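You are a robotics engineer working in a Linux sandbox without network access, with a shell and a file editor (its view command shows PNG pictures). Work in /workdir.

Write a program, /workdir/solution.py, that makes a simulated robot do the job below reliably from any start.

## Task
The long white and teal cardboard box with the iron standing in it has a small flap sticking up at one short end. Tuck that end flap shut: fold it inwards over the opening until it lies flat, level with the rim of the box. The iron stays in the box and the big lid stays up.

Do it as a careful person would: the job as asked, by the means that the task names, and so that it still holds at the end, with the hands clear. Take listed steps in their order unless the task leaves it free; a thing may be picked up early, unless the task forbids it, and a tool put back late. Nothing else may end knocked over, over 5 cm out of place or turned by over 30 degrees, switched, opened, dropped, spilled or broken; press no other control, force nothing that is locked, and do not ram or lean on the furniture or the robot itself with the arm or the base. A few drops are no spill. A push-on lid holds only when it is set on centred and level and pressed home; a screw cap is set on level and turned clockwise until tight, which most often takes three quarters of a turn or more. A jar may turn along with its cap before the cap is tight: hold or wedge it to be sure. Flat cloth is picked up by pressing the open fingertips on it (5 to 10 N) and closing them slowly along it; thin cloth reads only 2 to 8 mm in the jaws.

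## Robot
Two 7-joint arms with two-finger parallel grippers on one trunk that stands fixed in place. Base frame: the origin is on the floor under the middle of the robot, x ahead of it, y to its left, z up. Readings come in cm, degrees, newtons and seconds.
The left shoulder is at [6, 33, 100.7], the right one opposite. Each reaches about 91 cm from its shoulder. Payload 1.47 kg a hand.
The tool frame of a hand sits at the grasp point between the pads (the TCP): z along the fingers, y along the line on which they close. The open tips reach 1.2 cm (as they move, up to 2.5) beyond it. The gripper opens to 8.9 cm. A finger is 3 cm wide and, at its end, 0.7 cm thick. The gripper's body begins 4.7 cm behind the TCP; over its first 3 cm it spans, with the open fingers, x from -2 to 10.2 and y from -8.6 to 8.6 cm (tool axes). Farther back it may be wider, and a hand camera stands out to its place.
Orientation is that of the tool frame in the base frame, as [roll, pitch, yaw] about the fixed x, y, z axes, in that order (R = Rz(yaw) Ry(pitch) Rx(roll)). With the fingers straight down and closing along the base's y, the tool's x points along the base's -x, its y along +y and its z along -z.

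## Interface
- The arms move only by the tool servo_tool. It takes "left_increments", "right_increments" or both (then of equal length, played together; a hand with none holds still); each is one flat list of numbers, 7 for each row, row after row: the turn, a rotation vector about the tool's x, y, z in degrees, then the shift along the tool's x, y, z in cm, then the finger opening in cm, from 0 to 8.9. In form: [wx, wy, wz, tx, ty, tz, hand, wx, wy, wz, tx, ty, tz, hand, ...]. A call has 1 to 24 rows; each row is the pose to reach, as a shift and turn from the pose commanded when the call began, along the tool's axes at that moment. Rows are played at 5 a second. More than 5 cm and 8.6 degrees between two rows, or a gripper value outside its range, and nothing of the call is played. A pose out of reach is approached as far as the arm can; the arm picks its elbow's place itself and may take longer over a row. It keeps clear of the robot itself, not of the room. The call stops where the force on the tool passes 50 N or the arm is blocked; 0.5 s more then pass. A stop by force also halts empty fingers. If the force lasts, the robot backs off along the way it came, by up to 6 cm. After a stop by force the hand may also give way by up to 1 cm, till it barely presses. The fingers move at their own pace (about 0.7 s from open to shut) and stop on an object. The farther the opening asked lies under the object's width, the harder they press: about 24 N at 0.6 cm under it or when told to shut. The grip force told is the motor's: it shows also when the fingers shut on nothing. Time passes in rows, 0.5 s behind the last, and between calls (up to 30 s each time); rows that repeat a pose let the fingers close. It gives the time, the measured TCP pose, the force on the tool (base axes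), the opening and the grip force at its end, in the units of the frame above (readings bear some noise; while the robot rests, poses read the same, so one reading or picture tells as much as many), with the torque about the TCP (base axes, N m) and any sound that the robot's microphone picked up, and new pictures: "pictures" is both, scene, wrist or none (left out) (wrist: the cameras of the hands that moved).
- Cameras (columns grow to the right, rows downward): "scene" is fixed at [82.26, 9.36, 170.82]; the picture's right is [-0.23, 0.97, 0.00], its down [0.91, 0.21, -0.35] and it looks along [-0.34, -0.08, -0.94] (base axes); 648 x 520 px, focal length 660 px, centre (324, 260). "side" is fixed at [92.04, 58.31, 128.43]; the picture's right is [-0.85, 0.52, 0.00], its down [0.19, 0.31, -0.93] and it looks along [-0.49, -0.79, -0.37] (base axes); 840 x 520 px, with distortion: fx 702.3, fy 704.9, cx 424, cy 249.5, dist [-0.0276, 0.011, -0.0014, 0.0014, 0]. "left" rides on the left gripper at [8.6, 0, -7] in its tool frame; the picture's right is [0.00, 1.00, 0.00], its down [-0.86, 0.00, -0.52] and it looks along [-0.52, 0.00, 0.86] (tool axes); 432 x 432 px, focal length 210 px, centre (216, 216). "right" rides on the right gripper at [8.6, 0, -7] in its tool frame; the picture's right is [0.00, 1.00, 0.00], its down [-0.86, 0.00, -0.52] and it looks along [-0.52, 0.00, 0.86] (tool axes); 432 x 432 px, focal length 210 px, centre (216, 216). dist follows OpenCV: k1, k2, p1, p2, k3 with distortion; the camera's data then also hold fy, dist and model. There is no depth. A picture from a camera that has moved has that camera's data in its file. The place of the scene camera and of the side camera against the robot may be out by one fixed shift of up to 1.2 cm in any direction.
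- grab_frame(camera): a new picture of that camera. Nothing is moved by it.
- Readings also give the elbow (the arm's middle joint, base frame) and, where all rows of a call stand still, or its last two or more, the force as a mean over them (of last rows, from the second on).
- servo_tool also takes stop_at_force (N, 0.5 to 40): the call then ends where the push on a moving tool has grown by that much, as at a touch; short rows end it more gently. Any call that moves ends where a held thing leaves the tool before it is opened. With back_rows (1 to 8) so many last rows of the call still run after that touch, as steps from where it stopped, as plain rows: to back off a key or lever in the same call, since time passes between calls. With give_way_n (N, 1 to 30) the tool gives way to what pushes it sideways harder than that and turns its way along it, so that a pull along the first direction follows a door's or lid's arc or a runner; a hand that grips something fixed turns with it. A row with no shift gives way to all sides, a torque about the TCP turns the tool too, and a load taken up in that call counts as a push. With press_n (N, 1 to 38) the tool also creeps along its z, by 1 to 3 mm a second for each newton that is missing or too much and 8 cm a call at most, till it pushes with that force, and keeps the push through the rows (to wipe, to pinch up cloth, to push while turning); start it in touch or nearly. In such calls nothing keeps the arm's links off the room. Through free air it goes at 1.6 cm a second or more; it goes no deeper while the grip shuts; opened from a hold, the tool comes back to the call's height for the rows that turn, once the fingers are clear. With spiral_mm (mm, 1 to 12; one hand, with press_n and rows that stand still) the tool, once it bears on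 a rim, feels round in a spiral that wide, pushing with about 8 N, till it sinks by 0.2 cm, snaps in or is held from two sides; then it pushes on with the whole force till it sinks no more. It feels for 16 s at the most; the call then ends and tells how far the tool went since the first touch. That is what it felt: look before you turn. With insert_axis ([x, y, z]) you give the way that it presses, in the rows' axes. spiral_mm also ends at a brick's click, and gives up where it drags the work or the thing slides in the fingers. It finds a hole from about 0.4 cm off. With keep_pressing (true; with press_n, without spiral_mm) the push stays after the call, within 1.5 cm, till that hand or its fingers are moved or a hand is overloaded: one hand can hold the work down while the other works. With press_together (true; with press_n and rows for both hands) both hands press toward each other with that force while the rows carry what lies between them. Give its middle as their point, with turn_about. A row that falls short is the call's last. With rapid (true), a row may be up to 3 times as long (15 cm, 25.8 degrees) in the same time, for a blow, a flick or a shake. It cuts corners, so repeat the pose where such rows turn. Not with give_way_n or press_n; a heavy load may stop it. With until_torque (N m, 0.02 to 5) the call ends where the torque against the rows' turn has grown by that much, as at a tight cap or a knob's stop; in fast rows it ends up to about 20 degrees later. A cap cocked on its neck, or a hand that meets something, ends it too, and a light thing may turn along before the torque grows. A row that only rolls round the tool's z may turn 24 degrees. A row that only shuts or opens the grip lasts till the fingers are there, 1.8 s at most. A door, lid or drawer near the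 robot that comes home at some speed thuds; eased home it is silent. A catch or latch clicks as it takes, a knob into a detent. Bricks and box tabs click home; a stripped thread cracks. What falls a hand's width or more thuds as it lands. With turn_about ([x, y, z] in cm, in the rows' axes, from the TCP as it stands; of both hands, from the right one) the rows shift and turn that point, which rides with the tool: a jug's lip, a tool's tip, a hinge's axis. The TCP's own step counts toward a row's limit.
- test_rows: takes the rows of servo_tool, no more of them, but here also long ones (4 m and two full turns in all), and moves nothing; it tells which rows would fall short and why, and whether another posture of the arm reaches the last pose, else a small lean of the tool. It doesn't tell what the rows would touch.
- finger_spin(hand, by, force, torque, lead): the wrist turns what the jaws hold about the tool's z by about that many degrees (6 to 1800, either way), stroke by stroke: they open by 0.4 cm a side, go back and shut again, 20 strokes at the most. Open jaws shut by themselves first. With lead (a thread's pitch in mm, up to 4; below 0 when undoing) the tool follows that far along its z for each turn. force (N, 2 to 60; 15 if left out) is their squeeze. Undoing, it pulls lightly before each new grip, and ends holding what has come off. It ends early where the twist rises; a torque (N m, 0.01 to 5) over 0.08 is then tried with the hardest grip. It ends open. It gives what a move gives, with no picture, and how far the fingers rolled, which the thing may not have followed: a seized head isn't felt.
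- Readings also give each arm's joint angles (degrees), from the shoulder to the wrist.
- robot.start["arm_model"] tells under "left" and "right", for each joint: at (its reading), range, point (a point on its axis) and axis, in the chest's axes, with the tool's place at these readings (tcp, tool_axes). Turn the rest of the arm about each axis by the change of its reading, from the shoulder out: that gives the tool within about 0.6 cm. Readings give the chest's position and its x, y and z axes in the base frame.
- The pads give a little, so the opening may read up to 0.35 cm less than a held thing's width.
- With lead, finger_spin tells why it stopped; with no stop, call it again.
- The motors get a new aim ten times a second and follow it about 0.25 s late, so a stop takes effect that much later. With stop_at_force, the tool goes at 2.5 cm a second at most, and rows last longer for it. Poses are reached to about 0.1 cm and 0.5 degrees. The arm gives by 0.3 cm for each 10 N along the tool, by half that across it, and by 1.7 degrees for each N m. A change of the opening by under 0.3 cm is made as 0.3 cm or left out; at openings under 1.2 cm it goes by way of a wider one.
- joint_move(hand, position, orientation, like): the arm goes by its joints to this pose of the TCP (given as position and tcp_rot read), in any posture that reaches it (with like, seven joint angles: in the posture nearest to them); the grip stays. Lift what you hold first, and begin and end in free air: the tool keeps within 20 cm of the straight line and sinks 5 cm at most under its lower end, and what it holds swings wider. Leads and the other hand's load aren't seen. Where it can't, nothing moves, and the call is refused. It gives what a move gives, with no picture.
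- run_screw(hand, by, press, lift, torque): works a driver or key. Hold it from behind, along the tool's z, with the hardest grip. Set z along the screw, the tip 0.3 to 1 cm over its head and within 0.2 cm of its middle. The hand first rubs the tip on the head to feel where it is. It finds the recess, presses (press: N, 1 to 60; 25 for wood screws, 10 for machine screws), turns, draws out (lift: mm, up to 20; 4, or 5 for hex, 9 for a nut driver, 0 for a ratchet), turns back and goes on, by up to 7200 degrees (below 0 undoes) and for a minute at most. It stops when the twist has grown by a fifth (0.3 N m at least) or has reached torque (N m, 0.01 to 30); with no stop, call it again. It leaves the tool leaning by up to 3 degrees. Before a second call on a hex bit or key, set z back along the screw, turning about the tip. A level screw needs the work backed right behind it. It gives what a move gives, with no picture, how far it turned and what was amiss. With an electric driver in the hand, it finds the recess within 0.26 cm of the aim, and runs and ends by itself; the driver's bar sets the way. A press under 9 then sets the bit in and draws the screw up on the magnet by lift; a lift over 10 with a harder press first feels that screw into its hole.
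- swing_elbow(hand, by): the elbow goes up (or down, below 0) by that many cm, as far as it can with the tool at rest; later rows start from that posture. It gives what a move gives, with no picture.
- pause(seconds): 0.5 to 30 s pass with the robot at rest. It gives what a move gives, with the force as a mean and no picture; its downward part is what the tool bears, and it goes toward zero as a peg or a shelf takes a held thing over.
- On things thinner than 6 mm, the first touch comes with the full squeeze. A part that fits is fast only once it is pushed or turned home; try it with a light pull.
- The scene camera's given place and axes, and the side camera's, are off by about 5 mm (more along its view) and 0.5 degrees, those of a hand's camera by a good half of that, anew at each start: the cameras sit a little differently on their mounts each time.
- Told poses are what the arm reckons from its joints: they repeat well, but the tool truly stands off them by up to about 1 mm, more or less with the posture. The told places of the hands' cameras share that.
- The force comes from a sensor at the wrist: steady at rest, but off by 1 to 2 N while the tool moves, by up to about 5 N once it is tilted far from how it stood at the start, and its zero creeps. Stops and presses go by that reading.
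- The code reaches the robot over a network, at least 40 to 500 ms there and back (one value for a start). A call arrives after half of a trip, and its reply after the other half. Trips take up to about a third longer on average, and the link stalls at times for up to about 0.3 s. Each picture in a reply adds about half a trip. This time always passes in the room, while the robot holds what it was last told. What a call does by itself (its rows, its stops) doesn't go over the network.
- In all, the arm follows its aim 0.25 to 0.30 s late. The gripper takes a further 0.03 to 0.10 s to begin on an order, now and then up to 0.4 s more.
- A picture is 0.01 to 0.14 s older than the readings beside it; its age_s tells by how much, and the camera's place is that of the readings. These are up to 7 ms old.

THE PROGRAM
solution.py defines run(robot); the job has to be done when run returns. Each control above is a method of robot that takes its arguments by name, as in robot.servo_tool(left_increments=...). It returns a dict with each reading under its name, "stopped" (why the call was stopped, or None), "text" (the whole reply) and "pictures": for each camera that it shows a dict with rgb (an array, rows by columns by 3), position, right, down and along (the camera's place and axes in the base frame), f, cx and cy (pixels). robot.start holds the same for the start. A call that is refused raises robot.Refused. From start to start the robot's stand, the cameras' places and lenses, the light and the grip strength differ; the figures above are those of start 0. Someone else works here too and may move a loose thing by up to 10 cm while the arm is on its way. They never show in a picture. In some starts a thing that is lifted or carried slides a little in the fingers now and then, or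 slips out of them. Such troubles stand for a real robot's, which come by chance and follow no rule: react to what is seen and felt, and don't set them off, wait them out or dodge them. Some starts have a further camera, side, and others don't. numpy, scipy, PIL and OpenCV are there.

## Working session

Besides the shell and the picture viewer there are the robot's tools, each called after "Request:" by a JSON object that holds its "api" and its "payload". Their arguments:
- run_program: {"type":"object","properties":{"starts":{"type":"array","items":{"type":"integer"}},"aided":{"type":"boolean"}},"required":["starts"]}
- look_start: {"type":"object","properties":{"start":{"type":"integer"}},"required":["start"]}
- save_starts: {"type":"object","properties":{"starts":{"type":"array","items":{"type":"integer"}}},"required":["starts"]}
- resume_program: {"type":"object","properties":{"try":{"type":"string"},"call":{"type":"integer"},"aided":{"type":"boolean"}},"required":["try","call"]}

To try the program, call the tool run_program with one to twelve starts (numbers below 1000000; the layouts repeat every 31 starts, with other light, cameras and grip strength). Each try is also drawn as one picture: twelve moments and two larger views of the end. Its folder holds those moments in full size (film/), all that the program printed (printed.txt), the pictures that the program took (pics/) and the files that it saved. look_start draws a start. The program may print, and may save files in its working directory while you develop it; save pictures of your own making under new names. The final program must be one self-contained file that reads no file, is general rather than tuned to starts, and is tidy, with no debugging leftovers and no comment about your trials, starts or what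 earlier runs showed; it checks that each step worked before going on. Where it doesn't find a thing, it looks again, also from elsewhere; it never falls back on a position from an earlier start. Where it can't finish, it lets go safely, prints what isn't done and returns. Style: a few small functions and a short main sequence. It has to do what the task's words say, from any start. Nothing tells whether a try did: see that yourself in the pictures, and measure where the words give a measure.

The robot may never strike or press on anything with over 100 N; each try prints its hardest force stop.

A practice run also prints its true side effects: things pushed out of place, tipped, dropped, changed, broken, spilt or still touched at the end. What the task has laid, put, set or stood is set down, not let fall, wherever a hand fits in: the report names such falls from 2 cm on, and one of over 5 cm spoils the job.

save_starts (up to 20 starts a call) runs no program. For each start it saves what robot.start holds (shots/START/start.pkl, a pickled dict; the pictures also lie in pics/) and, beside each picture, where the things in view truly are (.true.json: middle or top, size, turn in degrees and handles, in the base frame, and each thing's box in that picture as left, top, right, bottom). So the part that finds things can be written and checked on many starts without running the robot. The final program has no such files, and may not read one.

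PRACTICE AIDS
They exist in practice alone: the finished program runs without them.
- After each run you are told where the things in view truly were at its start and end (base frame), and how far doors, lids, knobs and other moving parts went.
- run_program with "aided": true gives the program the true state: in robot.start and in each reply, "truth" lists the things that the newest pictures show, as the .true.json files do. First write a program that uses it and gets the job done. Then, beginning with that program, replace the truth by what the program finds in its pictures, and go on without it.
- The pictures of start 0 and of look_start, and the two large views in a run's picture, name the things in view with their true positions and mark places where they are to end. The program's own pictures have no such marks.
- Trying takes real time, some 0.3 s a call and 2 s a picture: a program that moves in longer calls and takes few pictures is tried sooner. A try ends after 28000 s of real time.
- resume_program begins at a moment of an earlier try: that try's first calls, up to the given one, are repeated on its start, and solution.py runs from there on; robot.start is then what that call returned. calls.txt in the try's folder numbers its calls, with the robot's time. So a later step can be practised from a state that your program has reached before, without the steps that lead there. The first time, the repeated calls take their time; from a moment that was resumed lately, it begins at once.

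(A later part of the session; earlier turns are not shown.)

View /workdir/runs/018_start4345/film.png

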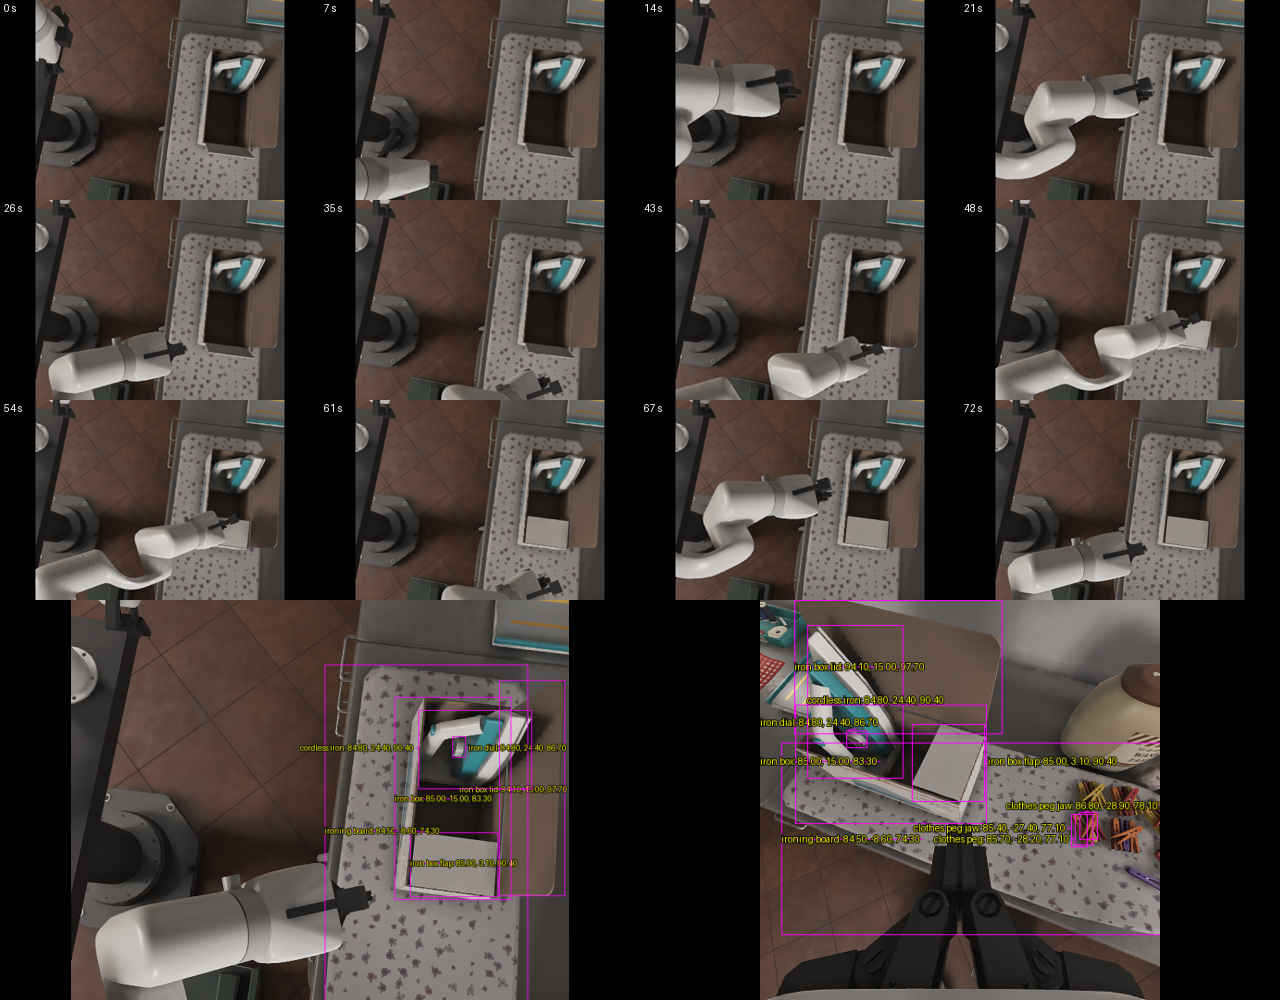

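Request:
{"api": "run_program", "payload": {"starts": [10007,23456,48611,77777,135790,246802,314159,482913,555123,690041,828182,987654], "aided": false}}

```text
start 10007: the program ran to its end; ended at 74 s after 32 calls; force stops 0; side effects: none; picture: runs/019_start10007/film.png
truly, at the start (base frame, cm): iron box flap middle [85.0, -3.0, 94.5], turned to 110.0 degrees (shut 0.0, open 150.0)
truly, at the end (base frame, cm): iron box flap middle [85.0, 3.1, 90.4], turned to -0.0 degrees (shut 0.0, open 150.0); iron box lid middle [94.1, 15.0, 97.7], turned to 100.1 degrees (shut 0.0, open 110.0); ironing board middle [84.4, -8.6, 74.3], turned -90.0 degrees; iron box middle [85.0, 15.0, 83.3], turned -90.0 degrees; iron dial middle [84.8, 24.4, 86.7], turned to 180.0 degrees (shut 0.0, open 180.0); cordless iron middle [84.9, 24.4, 90.4], turned 19.0 degrees; clothes peg jaw middle [85.4, -27.4, 77.1], turned to -0.0 degrees (shut 0.0, open 18.0); clothes peg middle [85.7, -28.2, 77.1], turned 35.0 degrees; clothes peg jaw middle [86.8, -29.0, 78.1], turned to -0.0 degrees (shut 0.0, open 18.0); clothes peg middle [86.4, -29.8, 78.1], turned -13.0 degrees; clothes peg middle [86.2, -28.9, 77.1], turned -145.0 degrees
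truly, parts that move: iron box flap turns from 0 (shut) to 150 (open) degrees: 110 at the start, -0 to 110 on the way, -0 at the end; iron box lid turns from 0 (shut) to 110 (open) degrees: 100 at the start, 100 to 100.1 on the way, 100.1 at the end; iron dial turns from 0 (shut) to 180 (open) degrees: 180 at the start, 180 to 180 on the way, 180 at the end; clothes peg jaw turns from 0 (shut) to 18 (open) degrees: -0 at the start, -0 to -0 on the way, -0 at the end; clothes peg jaw turns from 0 (shut) to 18 (open) degrees: -0 at the start, -0 to -0 on the way, -0 at the end; clothes peg jaw turns from 0 (shut) to 18 (open) degrees: -0 at the start, -0 to -0 on the way, -0 at the end; clothes peg jaw turns from 0 (shut) to 18 (open) degrees: -0 at the start, -0 to -0 on the way, -0 at the end; clothes peg jaw turns from 0 (shut) to 18 (open) degrees: -0 at the start, -0 to -0 on the way, -0 at the end
The flap stands at 111 degrees, its hinge at [85.3 -1.  90.2].
press ended +0.15 cm from the rim
Done: the flap lies at 1 degrees, the lid stands at 100.

start 23456: the program ran to its end; ended at 74 s after 32 calls; force stops 0; side effects: none; picture: runs/019_start23456/film.png
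truly, at the start (base frame, cm): iron box flap middle [85.0, -3.0, 94.5], turned to 110.0 degrees (shut 0.0, open 150.0)
truly, at the end (base frame, cm): iron box flap middle [85.0, 3.1, 90.4], turned to -0.0 degrees (shut 0.0, open 150.0); iron box lid middle [94.1, 15.0, 97.7], turned to 100.1 degrees (shut 0.0, open 110.0); ironing board middle [84.4, -8.6, 74.3], turned -90.0 degrees; iron box middle [85.0, 15.0, 83.3], turned -90.0 degrees; iron dial middle [84.8, 24.4, 86.7], turned to 180.0 degrees (shut 0.0, open 180.0); cordless iron middle [84.9, 24.4, 90.4], turned 19.0 degrees; clothes peg jaw middle [85.4, -27.4, 77.1], turned to -0.0 degrees (shut 0.0, open 18.0); clothes peg middle [85.7, -28.2, 77.1], turned 35.0 degrees; clothes peg jaw middle [86.8, -29.0, 78.1], turned to -0.0 degrees (shut 0.0, open 18.0); clothes peg middle [86.4, -29.8, 78.1], turned -13.0 degrees
truly, parts that move: iron box flap turns from 0 (shut) to 150 (open) degrees: 110 at the start, -0 to 110 on the way, -0 at the end; iron box lid turns from 0 (shut) to 110 (open) degrees: 100 at the start, 100 to 100.1 on the way, 100.1 at the end; iron dial turns from 0 (shut) to 180 (open) degrees: 180 at the start, 180 to 180 on the way, 180 at the end; clothes peg jaw turns from 0 (shut) to 18 (open) degrees: -0 at the start, -0 to -0 on the way, -0 at the end; clothes peg jaw turns from 0 (shut) to 18 (open) degrees: -0 at the start, -0 to -0 on the way, -0 at the end; clothes peg jaw turns from 0 (shut) to 18 (open) degrees: -0 at the start, -0 to -0 on the way, -0 at the end; clothes peg jaw turns from 0 (shut) to 18 (open) degrees: -0 at the start, -0 to -0 on the way, -0 at the end; clothes peg jaw turns from 0 (shut) to 18 (open) degrees: -0 at the start, -0 to -0 on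 the way, -0 at the end
The flap stands at 110 degrees, its hinge at [85.2 -1.2 90.6].
press ended -0.06 cm from the rim
Done: the flap lies at -0 degrees, the lid stands at 100.

start 48611: the program ran to its end; ended at 66 s after 31 calls; force stops 0; side effects: none; picture: runs/019_start48611/film.png
truly, at the start (base frame, cm): iron box flap middle [80.0, -3.0, 94.5], turned to 110.0 degrees (shut 0.0, open 150.0)
truly, at the end (base frame, cm): iron box flap middle [80.0, 3.1, 90.4], turned to -0.0 degrees (shut 0.0, open 150.0); iron box lid middle [89.1, 15.0, 97.7], turned to 100.1 degrees (shut 0.0, open 110.0); ironing board middle [79.4, -8.6, 74.3], turned -90.0 degrees; iron box middle [80.0, 15.0, 83.3], turned -90.0 degrees; iron dial middle [79.8, 24.4, 86.7], turned to 180.0 degrees (shut 0.0, open 180.0); cordless iron middle [79.9, 24.4, 90.4], turned 19.0 degrees; clothes peg jaw middle [80.4, -27.4, 77.1], turned to -0.0 degrees (shut 0.0, open 18.0); clothes peg middle [80.7, -28.2, 77.1], turned 35.0 degrees; clothes peg jaw middle [81.8, -29.0, 78.1], turned to -0.0 degrees (shut 0.0, open 18.0); clothes peg middle [81.4, -29.8, 78.1], turned -13.0 degrees; clothes peg middle [81.2, -28.9, 77.1], turned -145.0 degrees
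truly, parts that move: iron box flap turns from 0 (shut) to 150 (open) degrees: 110 at the start, -0 to 110 on the way, -0 at the end; iron box lid turns from 0 (shut) to 110 (open) degrees: 100 at the start, 100 to 100.1 on the way, 100.1 at the end; iron dial turns from 0 (shut) to 180 (open) degrees: 180 at the start, 180 to 180 on the way, 180 at the end; clothes peg jaw turns from 0 (shut) to 18 (open) degrees: -0 at the start, -0 to -0 on the way, -0 at the end; clothes peg jaw turns from 0 (shut) to 18 (open) degrees: -0 at the start, -0 to -0 on the way, -0 at the end; clothes peg jaw turns from 0 (shut) to 18 (open) degrees: -0 at the start, -0 to -0 on the way, -0 at the end; clothes peg jaw turns from 0 (shut) to 18 (open) degrees: -0 at the start, -0 to -0 on the way, -0 at the end; clothes peg jaw turns from 0 (shut) to 18 (open) degrees: -0 at the start, -0 to -0 on the way, -0 at the end
The flap stands at 111 degrees, its hinge at [80.1 -1.  90. ].
press ended +0.47 cm from the rim
Done: the flap lies at -0 degrees, the lid stands at 100.

start 77777: the program ran to its end; ended at 69 s after 32 calls; force stops 0; side effects: none; picture: runs/019_start77777/film.png
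truly, at the start (base frame, cm): iron box flap middle [85.0, -3.0, 94.5], turned to 110.0 degrees (shut 0.0, open 150.0)
truly, at the end (base frame, cm): iron box flap middle [85.0, 3.1, 90.4], turned to -0.0 degrees (shut 0.0, open 150.0); iron box lid middle [94.1, 15.0, 97.7], turned to 100.1 degrees (shut 0.0, open 110.0); ironing board middle [84.4, -8.6, 74.3], turned -90.0 degrees; iron box middle [85.0, 15.0, 83.3], turned -90.0 degrees; iron dial middle [84.8, 24.4, 86.7], turned to 180.0 degrees (shut 0.0, open 180.0); cordless iron middle [84.9, 24.4, 90.4], turned 19.0 degrees; clothes peg jaw middle [85.4, -27.4, 77.1], turned to -0.0 degrees (shut 0.0, open 18.0); clothes peg middle [85.7, -28.2, 77.1], turned 35.0 degrees; clothes peg jaw middle [86.8, -29.0, 78.1], turned to -0.0 degrees (shut 0.0, open 18.0); clothes peg middle [86.4, -29.8, 78.1], turned -13.0 degrees; clothes peg middle [86.2, -28.9, 77.1], turned -145.0 degrees
truly, parts that move: iron box flap turns from 0 (shut) to 150 (open) degrees: 110 at the start, -0 to 110 on the way, -0 at the end; iron box lid turns from 0 (shut) to 110 (open) degrees: 100 at the start, 100 to 100.1 on the way, 100.1 at the end; iron dial turns from 0 (shut) to 180 (open) degrees: 180 at the start, 180 to 180 on the way, 180 at the end; clothes peg jaw turns from 0 (shut) to 18 (open) degrees: -0 at the start, -0 to -0 on the way, -0 at the end; clothes peg jaw turns from 0 (shut) to 18 (open) degrees: -0 at the start, -0 to -0 on the way, -0 at the end; clothes peg jaw turns from 0 (shut) to 18 (open) degrees: -0 at the start, -0 to -0 on the way, -0 at the end; clothes peg jaw turns from 0 (shut) to 18 (open) degrees: -0 at the start, -0 to -0 on the way, -0 at the end; clothes peg jaw turns from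 0 (shut) to 18 (open) degrees: -0 at the start, -0 to -0 on the way, -0 at the end
The flap stands at 111 degrees, its hinge at [85.  -1.2 90.5].
press ended -0.09 cm from the rim
Done: the flap lies at 0 degrees, the lid stands at 100.

start 135790: the program ran to its end; ended at 66 s after 32 calls; force stops 0; side effects: none; picture: runs/019_start135790/film.png
truly, at the start (base frame, cm): iron box flap middle [85.0, -8.0, 94.5], turned to 110.0 degrees (shut 0.0, open 150.0)
truly, at the end (base frame, cm): iron box flap middle [85.0, -1.9, 90.4], turned to -0.0 degrees (shut 0.0, open 150.0); iron box lid middle [94.1, 10.0, 97.7], turned to 100.1 degrees (shut 0.0, open 110.0); ironing board middle [84.4, -13.6, 74.3], turned -90.0 degrees; iron box middle [85.0, 10.0, 83.3], turned -90.0 degrees; iron dial middle [84.8, 19.4, 86.7], turned to 180.0 degrees (shut 0.0, open 180.0); cordless iron middle [84.8, 19.4, 90.4], turned 19.0 degrees; clothes peg jaw middle [85.4, -32.4, 77.1], turned to -0.0 degrees (shut 0.0, open 18.0); clothes peg middle [85.7, -33.2, 77.1], turned 35.0 degrees; clothes peg jaw middle [86.8, -34.0, 78.1], turned to -0.0 degrees (shut 0.0, open 18.0); clothes peg middle [86.4, -34.8, 78.1], turned -13.0 degrees; clothes peg middle [86.2, -33.9, 77.1], turned -145.0 degrees
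truly, parts that move: iron box flap turns from 0 (shut) to 150 (open) degrees: 110 at the start, -0 to 110 on the way, -0 at the end; iron box lid turns from 0 (shut) to 110 (open) degrees: 100 at the start, 100 to 100.1 on the way, 100.1 at the end; iron dial turns from 0 (shut) to 180 (open) degrees: 180 at the start, 180 to 180 on the way, 180 at the end; clothes peg jaw turns from 0 (shut) to 18 (open) degrees: -0 at the start, -0 to -0 on the way, -0 at the end; clothes peg jaw turns from 0 (shut) to 18 (open) degrees: -0 at the start, -0 to -0 on the way, -0 at the end; clothes peg jaw turns from 0 (shut) to 18 (open) degrees: -0 at the start, -0 to -0 on the way, -0 at the end; clothes peg jaw turns from 0 (shut) to 18 (open) degrees: -0 at the start, -0 to -0 on the way, -0 at the end; clothes peg jaw turns from 0 (shut) to 18 (open) degrees: -0 at the start, -0 to -0 on the way, -0 at the end
The flap stands at 111 degrees, its hinge at [85.2 -5.9 90.2].
press ended +0.20 cm from the rim
Done: the flap lies at 0 degrees, the lid stands at 100.

start 246802: the program ran to its end; ended at 62 s after 31 calls; force stops 0; side effects: none; picture: runs/019_start246802/film.png
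truly, at the start (base frame, cm): iron box flap middle [85.0, -3.0, 94.5], turned to 110.0 degrees (shut 0.0, open 150.0)
truly, at the end (base frame, cm): iron box flap middle [85.0, 3.1, 90.4], turned to -0.0 degrees (shut 0.0, open 150.0); iron box lid middle [94.1, 15.0, 97.7], turned to 100.1 degrees (shut 0.0, open 110.0); ironing board middle [84.4, -8.6, 74.3], turned -90.0 degrees; iron box middle [85.0, 15.0, 83.3], turned -90.0 degrees; iron dial middle [84.8, 24.4, 86.7], turned to 180.0 degrees (shut 0.0, open 180.0); cordless iron middle [84.9, 24.4, 90.4], turned 19.0 degrees; clothes peg jaw middle [85.4, -27.4, 77.1], turned to -0.0 degrees (shut 0.0, open 18.0); clothes peg middle [85.7, -28.2, 77.1], turned 35.0 degrees; clothes peg jaw middle [86.8, -29.0, 78.1], turned to -0.0 degrees (shut 0.0, open 18.0); clothes peg middle [86.4, -29.8, 78.1], turned -13.0 degrees; clothes peg middle [86.2, -28.9, 77.1], turned -145.0 degrees
truly, parts that move: iron box flap turns from 0 (shut) to 150 (open) degrees: 110 at the start, -0 to 110 on the way, -0 at the end; iron box lid turns from 0 (shut) to 110 (open) degrees: 100 at the start, 100 to 100.1 on the way, 100.1 at the end; iron dial turns from 0 (shut) to 180 (open) degrees: 180 at the start, 180 to 180 on the way, 180 at the end; clothes peg jaw turns from 0 (shut) to 18 (open) degrees: -0 at the start, -0 to -0 on the way, -0 at the end; clothes peg jaw turns from 0 (shut) to 18 (open) degrees: -0 at the start, -0 to -0 on the way, -0 at the end; clothes peg jaw turns from 0 (shut) to 18 (open) degrees: -0 at the start, -0 to -0 on the way, -0 at the end; clothes peg jaw turns from 0 (shut) to 18 (open) degrees: -0 at the start, -0 to -0 on the way, -0 at the end; clothes peg jaw turns from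 0 (shut) to 18 (open) degrees: -0 at the start, -0 to -0 on the way, -0 at the end
The flap stands at 111 degrees, its hinge at [85.2 -0.8 90. ].
press ended +0.44 cm from the rim
Done: the flap lies at 1 degrees, the lid stands at 100.

start 314159: the program ran to its end; ended at 66 s after 32 calls; force stops 0; side effects: none; picture: runs/019_start314159/film.png
truly, at the start (base frame, cm): iron box flap middle [85.0, -3.0, 94.5], turned to 110.0 degrees (shut 0.0, open 150.0)
truly, at the end (base frame, cm): iron box flap middle [85.0, 3.1, 90.4], turned to -0.0 degrees (shut 0.0, open 150.0); iron box lid middle [94.1, 15.0, 97.7], turned to 100.1 degrees (shut 0.0, open 110.0); ironing board middle [84.4, -8.6, 74.3], turned -90.0 degrees; iron box middle [85.0, 15.0, 83.3], turned -90.0 degrees; iron dial middle [84.8, 24.4, 86.7], turned to 180.0 degrees (shut 0.0, open 180.0); cordless iron middle [84.9, 24.4, 90.4], turned 19.0 degrees; clothes peg jaw middle [85.4, -27.4, 77.1], turned to -0.0 degrees (shut 0.0, open 18.0); clothes peg middle [85.7, -28.2, 77.1], turned 35.0 degrees; clothes peg jaw middle [86.8, -29.0, 78.1], turned to -0.0 degrees (shut 0.0, open 18.0); clothes peg middle [86.4, -29.8, 78.1], turned -13.0 degrees; clothes peg middle [86.2, -28.9, 77.1], turned -145.0 degrees
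truly, parts that move: iron box flap turns from 0 (shut) to 150 (open) degrees: 110 at the start, -0 to 110 on the way, -0 at the end; iron box lid turns from 0 (shut) to 110 (open) degrees: 100 at the start, 100 to 100.1 on the way, 100.1 at the end; iron dial turns from 0 (shut) to 180 (open) degrees: 180 at the start, 180 to 180 on the way, 180 at the end; clothes peg jaw turns from 0 (shut) to 18 (open) degrees: -0 at the start, -0 to -0 on the way, -0 at the end; clothes peg jaw turns from 0 (shut) to 18 (open) degrees: -0 at the start, -0 to -0 on the way, -0 at the end; clothes peg jaw turns from 0 (shut) to 18 (open) degrees: -0 at the start, -0 to -0 on the way, -0 at the end; clothes peg jaw turns from 0 (shut) to 18 (open) degrees: -0 at the start, -0 to -0 on the way, -0 at the end; clothes peg jaw turns from 0 (shut) to 18 (open) degrees: -0 at the start, -0 to -0 on the way, -0 at the end
The flap stands at 110 degrees, its hinge at [84.9 -1.2 90.3].
press ended +0.10 cm from the rim
Done: the flap lies at 0 degrees, the lid stands at 100.

start 482913: the program ran to its end; ended at 70 s after 32 calls; force stops 0; side effects: none; picture: runs/019_start482913/film.png
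truly, at the start (base frame, cm): iron box flap middle [85.0, -3.0, 94.5], turned to 110.0 degrees (shut 0.0, open 150.0)
truly, at the end (base frame, cm): iron box flap middle [85.0, 3.1, 90.4], turned to -0.0 degrees (shut 0.0, open 150.0); iron box lid middle [94.1, 15.0, 97.7], turned to 100.1 degrees (shut 0.0, open 110.0); ironing board middle [84.4, -8.6, 74.3], turned -90.0 degrees; iron box middle [85.0, 15.0, 83.3], turned -90.0 degrees; iron dial middle [84.8, 24.4, 86.7], turned to 180.0 degrees (shut 0.0, open 180.0); cordless iron middle [84.9, 24.4, 90.4], turned 19.0 degrees; clothes peg jaw middle [85.4, -27.4, 77.1], turned to -0.0 degrees (shut 0.0, open 18.0); clothes peg middle [85.7, -28.2, 77.1], turned 35.0 degrees; clothes peg jaw middle [86.8, -29.0, 78.1], turned to -0.0 degrees (shut 0.0, open 18.0); clothes peg middle [86.4, -29.8, 78.1], turned -13.0 degrees
truly, parts that move: iron box flap turns from 0 (shut) to 150 (open) degrees: 110 at the start, -0 to 110 on the way, -0 at the end; iron box lid turns from 0 (shut) to 110 (open) degrees: 100 at the start, 100 to 100.1 on the way, 100.1 at the end; iron dial turns from 0 (shut) to 180 (open) degrees: 180 at the start, 180 to 180 on the way, 180 at the end; clothes peg jaw turns from 0 (shut) to 18 (open) degrees: -0 at the start, -0 to -0 on the way, -0 at the end; clothes peg jaw turns from 0 (shut) to 18 (open) degrees: -0 at the start, -0 to -0 on the way, -0 at the end; clothes peg jaw turns from 0 (shut) to 18 (open) degrees: -0 at the start, -0 to -0 on the way, -0 at the end; clothes peg jaw turns from 0 (shut) to 18 (open) degrees: -0 at the start, -0 to -0 on the way, -0 at the end; clothes peg jaw turns from 0 (shut) to 18 (open) degrees: -0 at the start, -0 to -0 on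 the way, -0 at the end
The flap stands at 111 degrees, its hinge at [84.8 -0.9 90.3].
press ended +0.14 cm from the rim
Done: the flap lies at 0 degrees, the lid stands at 100.

start 555123: the program ran to its end; ended at 67 s after 31 calls; force stops 0; side effects: none; picture: runs/019_start555123/film.png
truly, at the start (base frame, cm): iron box flap middle [80.0, -3.0, 94.5], turned to 110.0 degrees (shut 0.0, open 150.0)
truly, at the end (base frame, cm): iron box flap middle [80.0, 3.1, 90.4], turned to -0.0 degrees (shut 0.0, open 150.0); iron box lid middle [89.1, 15.0, 97.7], turned to 100.1 degrees (shut 0.0, open 110.0); ironing board middle [79.4, -8.6, 74.3], turned -90.0 degrees; iron box middle [80.0, 15.0, 83.3], turned -90.0 degrees; iron dial middle [79.8, 24.4, 86.7], turned to 180.0 degrees (shut 0.0, open 180.0); cordless iron middle [79.9, 24.4, 90.4], turned 19.0 degrees; clothes peg jaw middle [80.4, -27.4, 77.1], turned to -0.0 degrees (shut 0.0, open 18.0); clothes peg middle [80.7, -28.2, 77.1], turned 35.0 degrees; clothes peg jaw middle [81.8, -29.0, 78.1], turned to -0.0 degrees (shut 0.0, open 18.0); clothes peg middle [81.4, -29.8, 78.1], turned -13.0 degrees; clothes peg middle [81.2, -28.9, 77.1], turned -145.0 degrees; clothes peg jaw middle [81.5, -29.8, 77.1], turned to -0.0 degrees (shut 0.0, open 18.0)
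truly, parts that move: iron box flap turns from 0 (shut) to 150 (open) degrees: 110 at the start, -0 to 110 on the way, -0 at the end; iron box lid turns from 0 (shut) to 110 (open) degrees: 100 at the start, 100 to 100.1 on the way, 100.1 at the end; iron dial turns from 0 (shut) to 180 (open) degrees: 180 at the start, 180 to 180 on the way, 180 at the end; clothes peg jaw turns from 0 (shut) to 18 (open) degrees: -0 at the start, -0 to -0 on the way, -0 at the end; clothes peg jaw turns from 0 (shut) to 18 (open) degrees: -0 at the start, -0 to -0 on the way, -0 at the end; clothes peg jaw turns from 0 (shut) to 18 (open) degrees: -0 at the start, -0 to -0 on the way, -0 at the end; clothes peg jaw turns from 0 (shut) to 18 (open) degrees: -0 at the start, -0 to -0 on the way, -0 at the end; clothes peg jaw turns from 0 (shut) to 18 (open) degrees: -0 at the start, -0 to -0 on the way, -0 at the end
The flap stands at 110 degrees, its hinge at [80.4 -1.5 89.7].
press ended +0.66 cm from the rim
Done: the flap lies at 0 degrees, the lid stands at 100.

start 690041: the program ran to its end; ended at 72 s after 31 calls; force stops 0; side effects: none; picture: runs/019_start690041/film.png
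truly, at the start (base frame, cm): iron box flap middle [80.0, -3.0, 94.5], turned to 110.0 degrees (shut 0.0, open 150.0)
truly, at the end (base frame, cm): iron box flap middle [80.0, 3.1, 90.4], turned to -0.0 degrees (shut 0.0, open 150.0); iron box lid middle [89.1, 15.0, 97.7], turned to 100.1 degrees (shut 0.0, open 110.0); ironing board middle [79.4, -8.6, 74.3], turned -90.0 degrees; iron box middle [80.0, 15.0, 83.3], turned -90.0 degrees; iron dial middle [79.8, 24.4, 86.7], turned to 180.0 degrees (shut 0.0, open 180.0); cordless iron middle [79.9, 24.4, 90.4], turned 19.0 degrees; clothes peg jaw middle [80.4, -27.4, 77.1], turned to -0.0 degrees (shut 0.0, open 18.0); clothes peg middle [80.7, -28.2, 77.1], turned 35.0 degrees; clothes peg jaw middle [81.8, -29.0, 78.1], turned to -0.0 degrees (shut 0.0, open 18.0); clothes peg middle [81.4, -29.8, 78.1], turned -13.0 degrees; clothes peg middle [81.2, -28.9, 77.1], turned -145.0 degrees; clothes peg jaw middle [81.5, -29.8, 77.1], turned to -0.0 degrees (shut 0.0, open 18.0)
truly, parts that move: iron box flap turns from 0 (shut) to 150 (open) degrees: 110 at the start, -0 to 110 on the way, -0 at the end; iron box lid turns from 0 (shut) to 110 (open) degrees: 100 at the start, 100 to 100.1 on the way, 100.1 at the end; iron dial turns from 0 (shut) to 180 (open) degrees: 180 at the start, 180 to 180 on the way, 180 at the end; clothes peg jaw turns from 0 (shut) to 18 (open) degrees: -0 at the start, -0 to -0 on the way, -0 at the end; clothes peg jaw turns from 0 (shut) to 18 (open) degrees: -0 at the start, -0 to -0 on the way, -0 at the end; clothes peg jaw turns from 0 (shut) to 18 (open) degrees: -0 at the start, -0 to -0 on the way, -0 at the end; clothes peg jaw turns from 0 (shut) to 18 (open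) degrees: -0 at the start, -0 to -0 on the way, -0 at the end; clothes peg jaw turns from 0 (shut) to 18 (open) degrees: -0 at the start, -0 to -0 on the way, -0 at the end
The flap stands at 111 degrees, its hinge at [80.5 -1.1 89.8].
press ended +0.63 cm from the rim
Done: the flap lies at 1 degrees, the lid stands at 100.

start 828182: the program ran to its end; ended at 69 s after 32 calls; force stops 0; side effects: none; picture: runs/019_start828182/film.png
truly, at the start (base frame, cm): iron box flap middle [85.0, -3.0, 94.5], turned to 110.0 degrees (shut 0.0, open 150.0)
truly, at the end (base frame, cm): iron box flap middle [85.0, 3.1, 90.4], turned to -0.0 degrees (shut 0.0, open 150.0); iron box lid middle [94.1, 15.0, 97.7], turned to 100.1 degrees (shut 0.0, open 110.0); ironing board middle [84.4, -8.6, 74.3], turned -90.0 degrees; iron box middle [85.0, 15.0, 83.3], turned -90.0 degrees; iron dial middle [84.8, 24.4, 86.7], turned to 180.0 degrees (shut 0.0, open 180.0); cordless iron middle [84.9, 24.4, 90.4], turned 19.0 degrees; clothes peg jaw middle [85.4, -27.4, 77.1], turned to -0.0 degrees (shut 0.0, open 18.0); clothes peg middle [85.7, -28.2, 77.1], turned 35.0 degrees; clothes peg jaw middle [86.8, -29.0, 78.1], turned to -0.0 degrees (shut 0.0, open 18.0); clothes peg middle [86.4, -29.8, 78.1], turned -13.0 degrees; clothes peg middle [86.2, -28.9, 77.1], turned -145.0 degrees
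truly, parts that move: iron box flap turns from 0 (shut) to 150 (open) degrees: 110 at the start, -0 to 110 on the way, -0 at the end; iron box lid turns from 0 (shut) to 110 (open) degrees: 100 at the start, 100 to 100.1 on the way, 100.1 at the end; iron dial turns from 0 (shut) to 180 (open) degrees: 180 at the start, 180 to 180 on the way, 180 at the end; clothes peg jaw turns from 0 (shut) to 18 (open) degrees: -0 at the start, -0 to -0 on the way, -0 at the end; clothes peg jaw turns from 0 (shut) to 18 (open) degrees: -0 at the start, -0 to -0 on the way, -0 at the end; clothes peg jaw turns from 0 (shut) to 18 (open) degrees: -0 at the start, -0 to -0 on the way, -0 at the end; clothes peg jaw turns from 0 (shut) to 18 (open) degrees: -0 at the start, -0 to -0 on the way, -0 at the end; clothes peg jaw turns from 0 (shut) to 18 (open) degrees: -0 at the start, -0 to -0 on the way, -0 at the end
The flap stands at 110 degrees, its hinge at [84.9 -1.8 90.4].
press ended +0.01 cm from the rim
Done: the flap lies at 0 degrees, the lid stands at 100.

start 987654: the program ran to its end; ended at 72 s after 31 calls; force stops 0; side effects: none; picture: runs/019_start987654/film.png
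truly, at the start (base frame, cm): iron box flap middle [85.0, -3.0, 94.5], turned to 110.0 degrees (shut 0.0, open 150.0)
truly, at the end (base frame, cm): iron box flap middle [85.0, 3.1, 90.4], turned to -0.0 degrees (shut 0.0, open 150.0); iron box lid middle [94.1, 15.0, 97.7], turned to 100.1 degrees (shut 0.0, open 110.0); ironing board middle [84.4, -8.6, 74.3], turned -90.0 degrees; iron box middle [85.0, 15.0, 83.3], turned -90.0 degrees; iron dial middle [84.8, 24.4, 86.7], turned to 180.0 degrees (shut 0.0, open 180.0); cordless iron middle [84.9, 24.4, 90.4], turned 19.0 degrees; clothes peg jaw middle [85.4, -27.4, 77.1], turned to -0.0 degrees (shut 0.0, open 18.0); clothes peg middle [85.7, -28.2, 77.1], turned 35.0 degrees; clothes peg jaw middle [86.8, -29.0, 78.1], turned to -0.0 degrees (shut 0.0, open 18.0); clothes peg middle [86.4, -29.8, 78.1], turned -13.0 degrees; clothes peg middle [86.2, -28.9, 77.1], turned -145.0 degrees; clothes peg jaw middle [86.5, -29.8, 77.1], turned to -0.0 degrees (shut 0.0, open 18.0)
truly, parts that move: iron box flap turns from 0 (shut) to 150 (open) degrees: 110 at the start, -0 to 110 on the way, -0 at the end; iron box lid turns from 0 (shut) to 110 (open) degrees: 100 at the start, 100 to 100.1 on the way, 100.1 at the end; iron dial turns from 0 (shut) to 180 (open) degrees: 180 at the start, 180 to 180 on the way, 180 at the end; clothes peg jaw turns from 0 (shut) to 18 (open) degrees: -0 at the start, -0 to -0 on the way, -0 at the end; clothes peg jaw turns from 0 (shut) to 18 (open) degrees: -0 at the start, -0 to -0 on the way, -0 at the end; clothes peg jaw turns from 0 (shut) to 18 (open) degrees: -0 at the start, -0 to -0 on the way, -0 at the end; clothes peg jaw turns from 0 (shut) to 18 (open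) degrees: -0 at the start, -0 to -0 on the way, -0 at the end; clothes peg jaw turns from 0 (shut) to 18 (open) degrees: -0 at the start, -0 to -0 on the way, -0 at the end
The flap stands at 111 degrees, its hinge at [85.2 -1.2 90. ].
press ended +0.47 cm from the rim
Done: the flap lies at 1 degrees, the lid stands at 100.
```

```bash
cd /workdir && cmp solution.py runs/019_start987654/solution.py && echo "same as the tested file"; grep -n -i "truth\|dbg\|harness\|open(\|pickle\|broom\|start [0-9]" solution.py; tail -32 solution.py
```

```text
same as the tested file


def shut_flap(hand):
    """Look and fold in turn until the flap is seen to lie flat. Returns what is amiss, or None."""
    box, trouble, lookouts = None, None, itertools.cycle(LOOKOUTS)
    for _ in range(ROUNDS):
        before = box if box is not None else find_box(hand, lookouts)
        if before is None:
            return "the box was not found"
        box = inspect(hand, before)
        if box is None or np.linalg.norm(box[:3] - before[:3]) > 2.5:
            trouble = "the box was not where it had been seen"
        elif box[FLAP] < FLAT:
            print(f"Done: the flap lies at {box[FLAP]:.0f} degrees, the lid stands at {box[LID]:.0f}.")
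            return None
        else:
            print(f"The flap stands at {box[FLAP]:.0f} degrees, its hinge at {box[:3].round(1)}.")
            trouble = fold(hand, box)
        if trouble:
            print(f"Looking again: {trouble}.")
    return trouble or "the flap was not seen to stay flat"


def run(robot):
    left, right = Hand(robot, "left", 8.9), Hand(robot, "right", 0.0)
    try:
        trouble = shut_flap(right) if get_ready(left, right) else "the right hand could not move out"
    except robot.Refused as refusal:
        trouble = f"a move was refused ({refusal})"
        right.shift([0, 0, 10], stop_at_force=6)
    if trouble:
        print(f"The flap is not tucked shut: {trouble}.")
```

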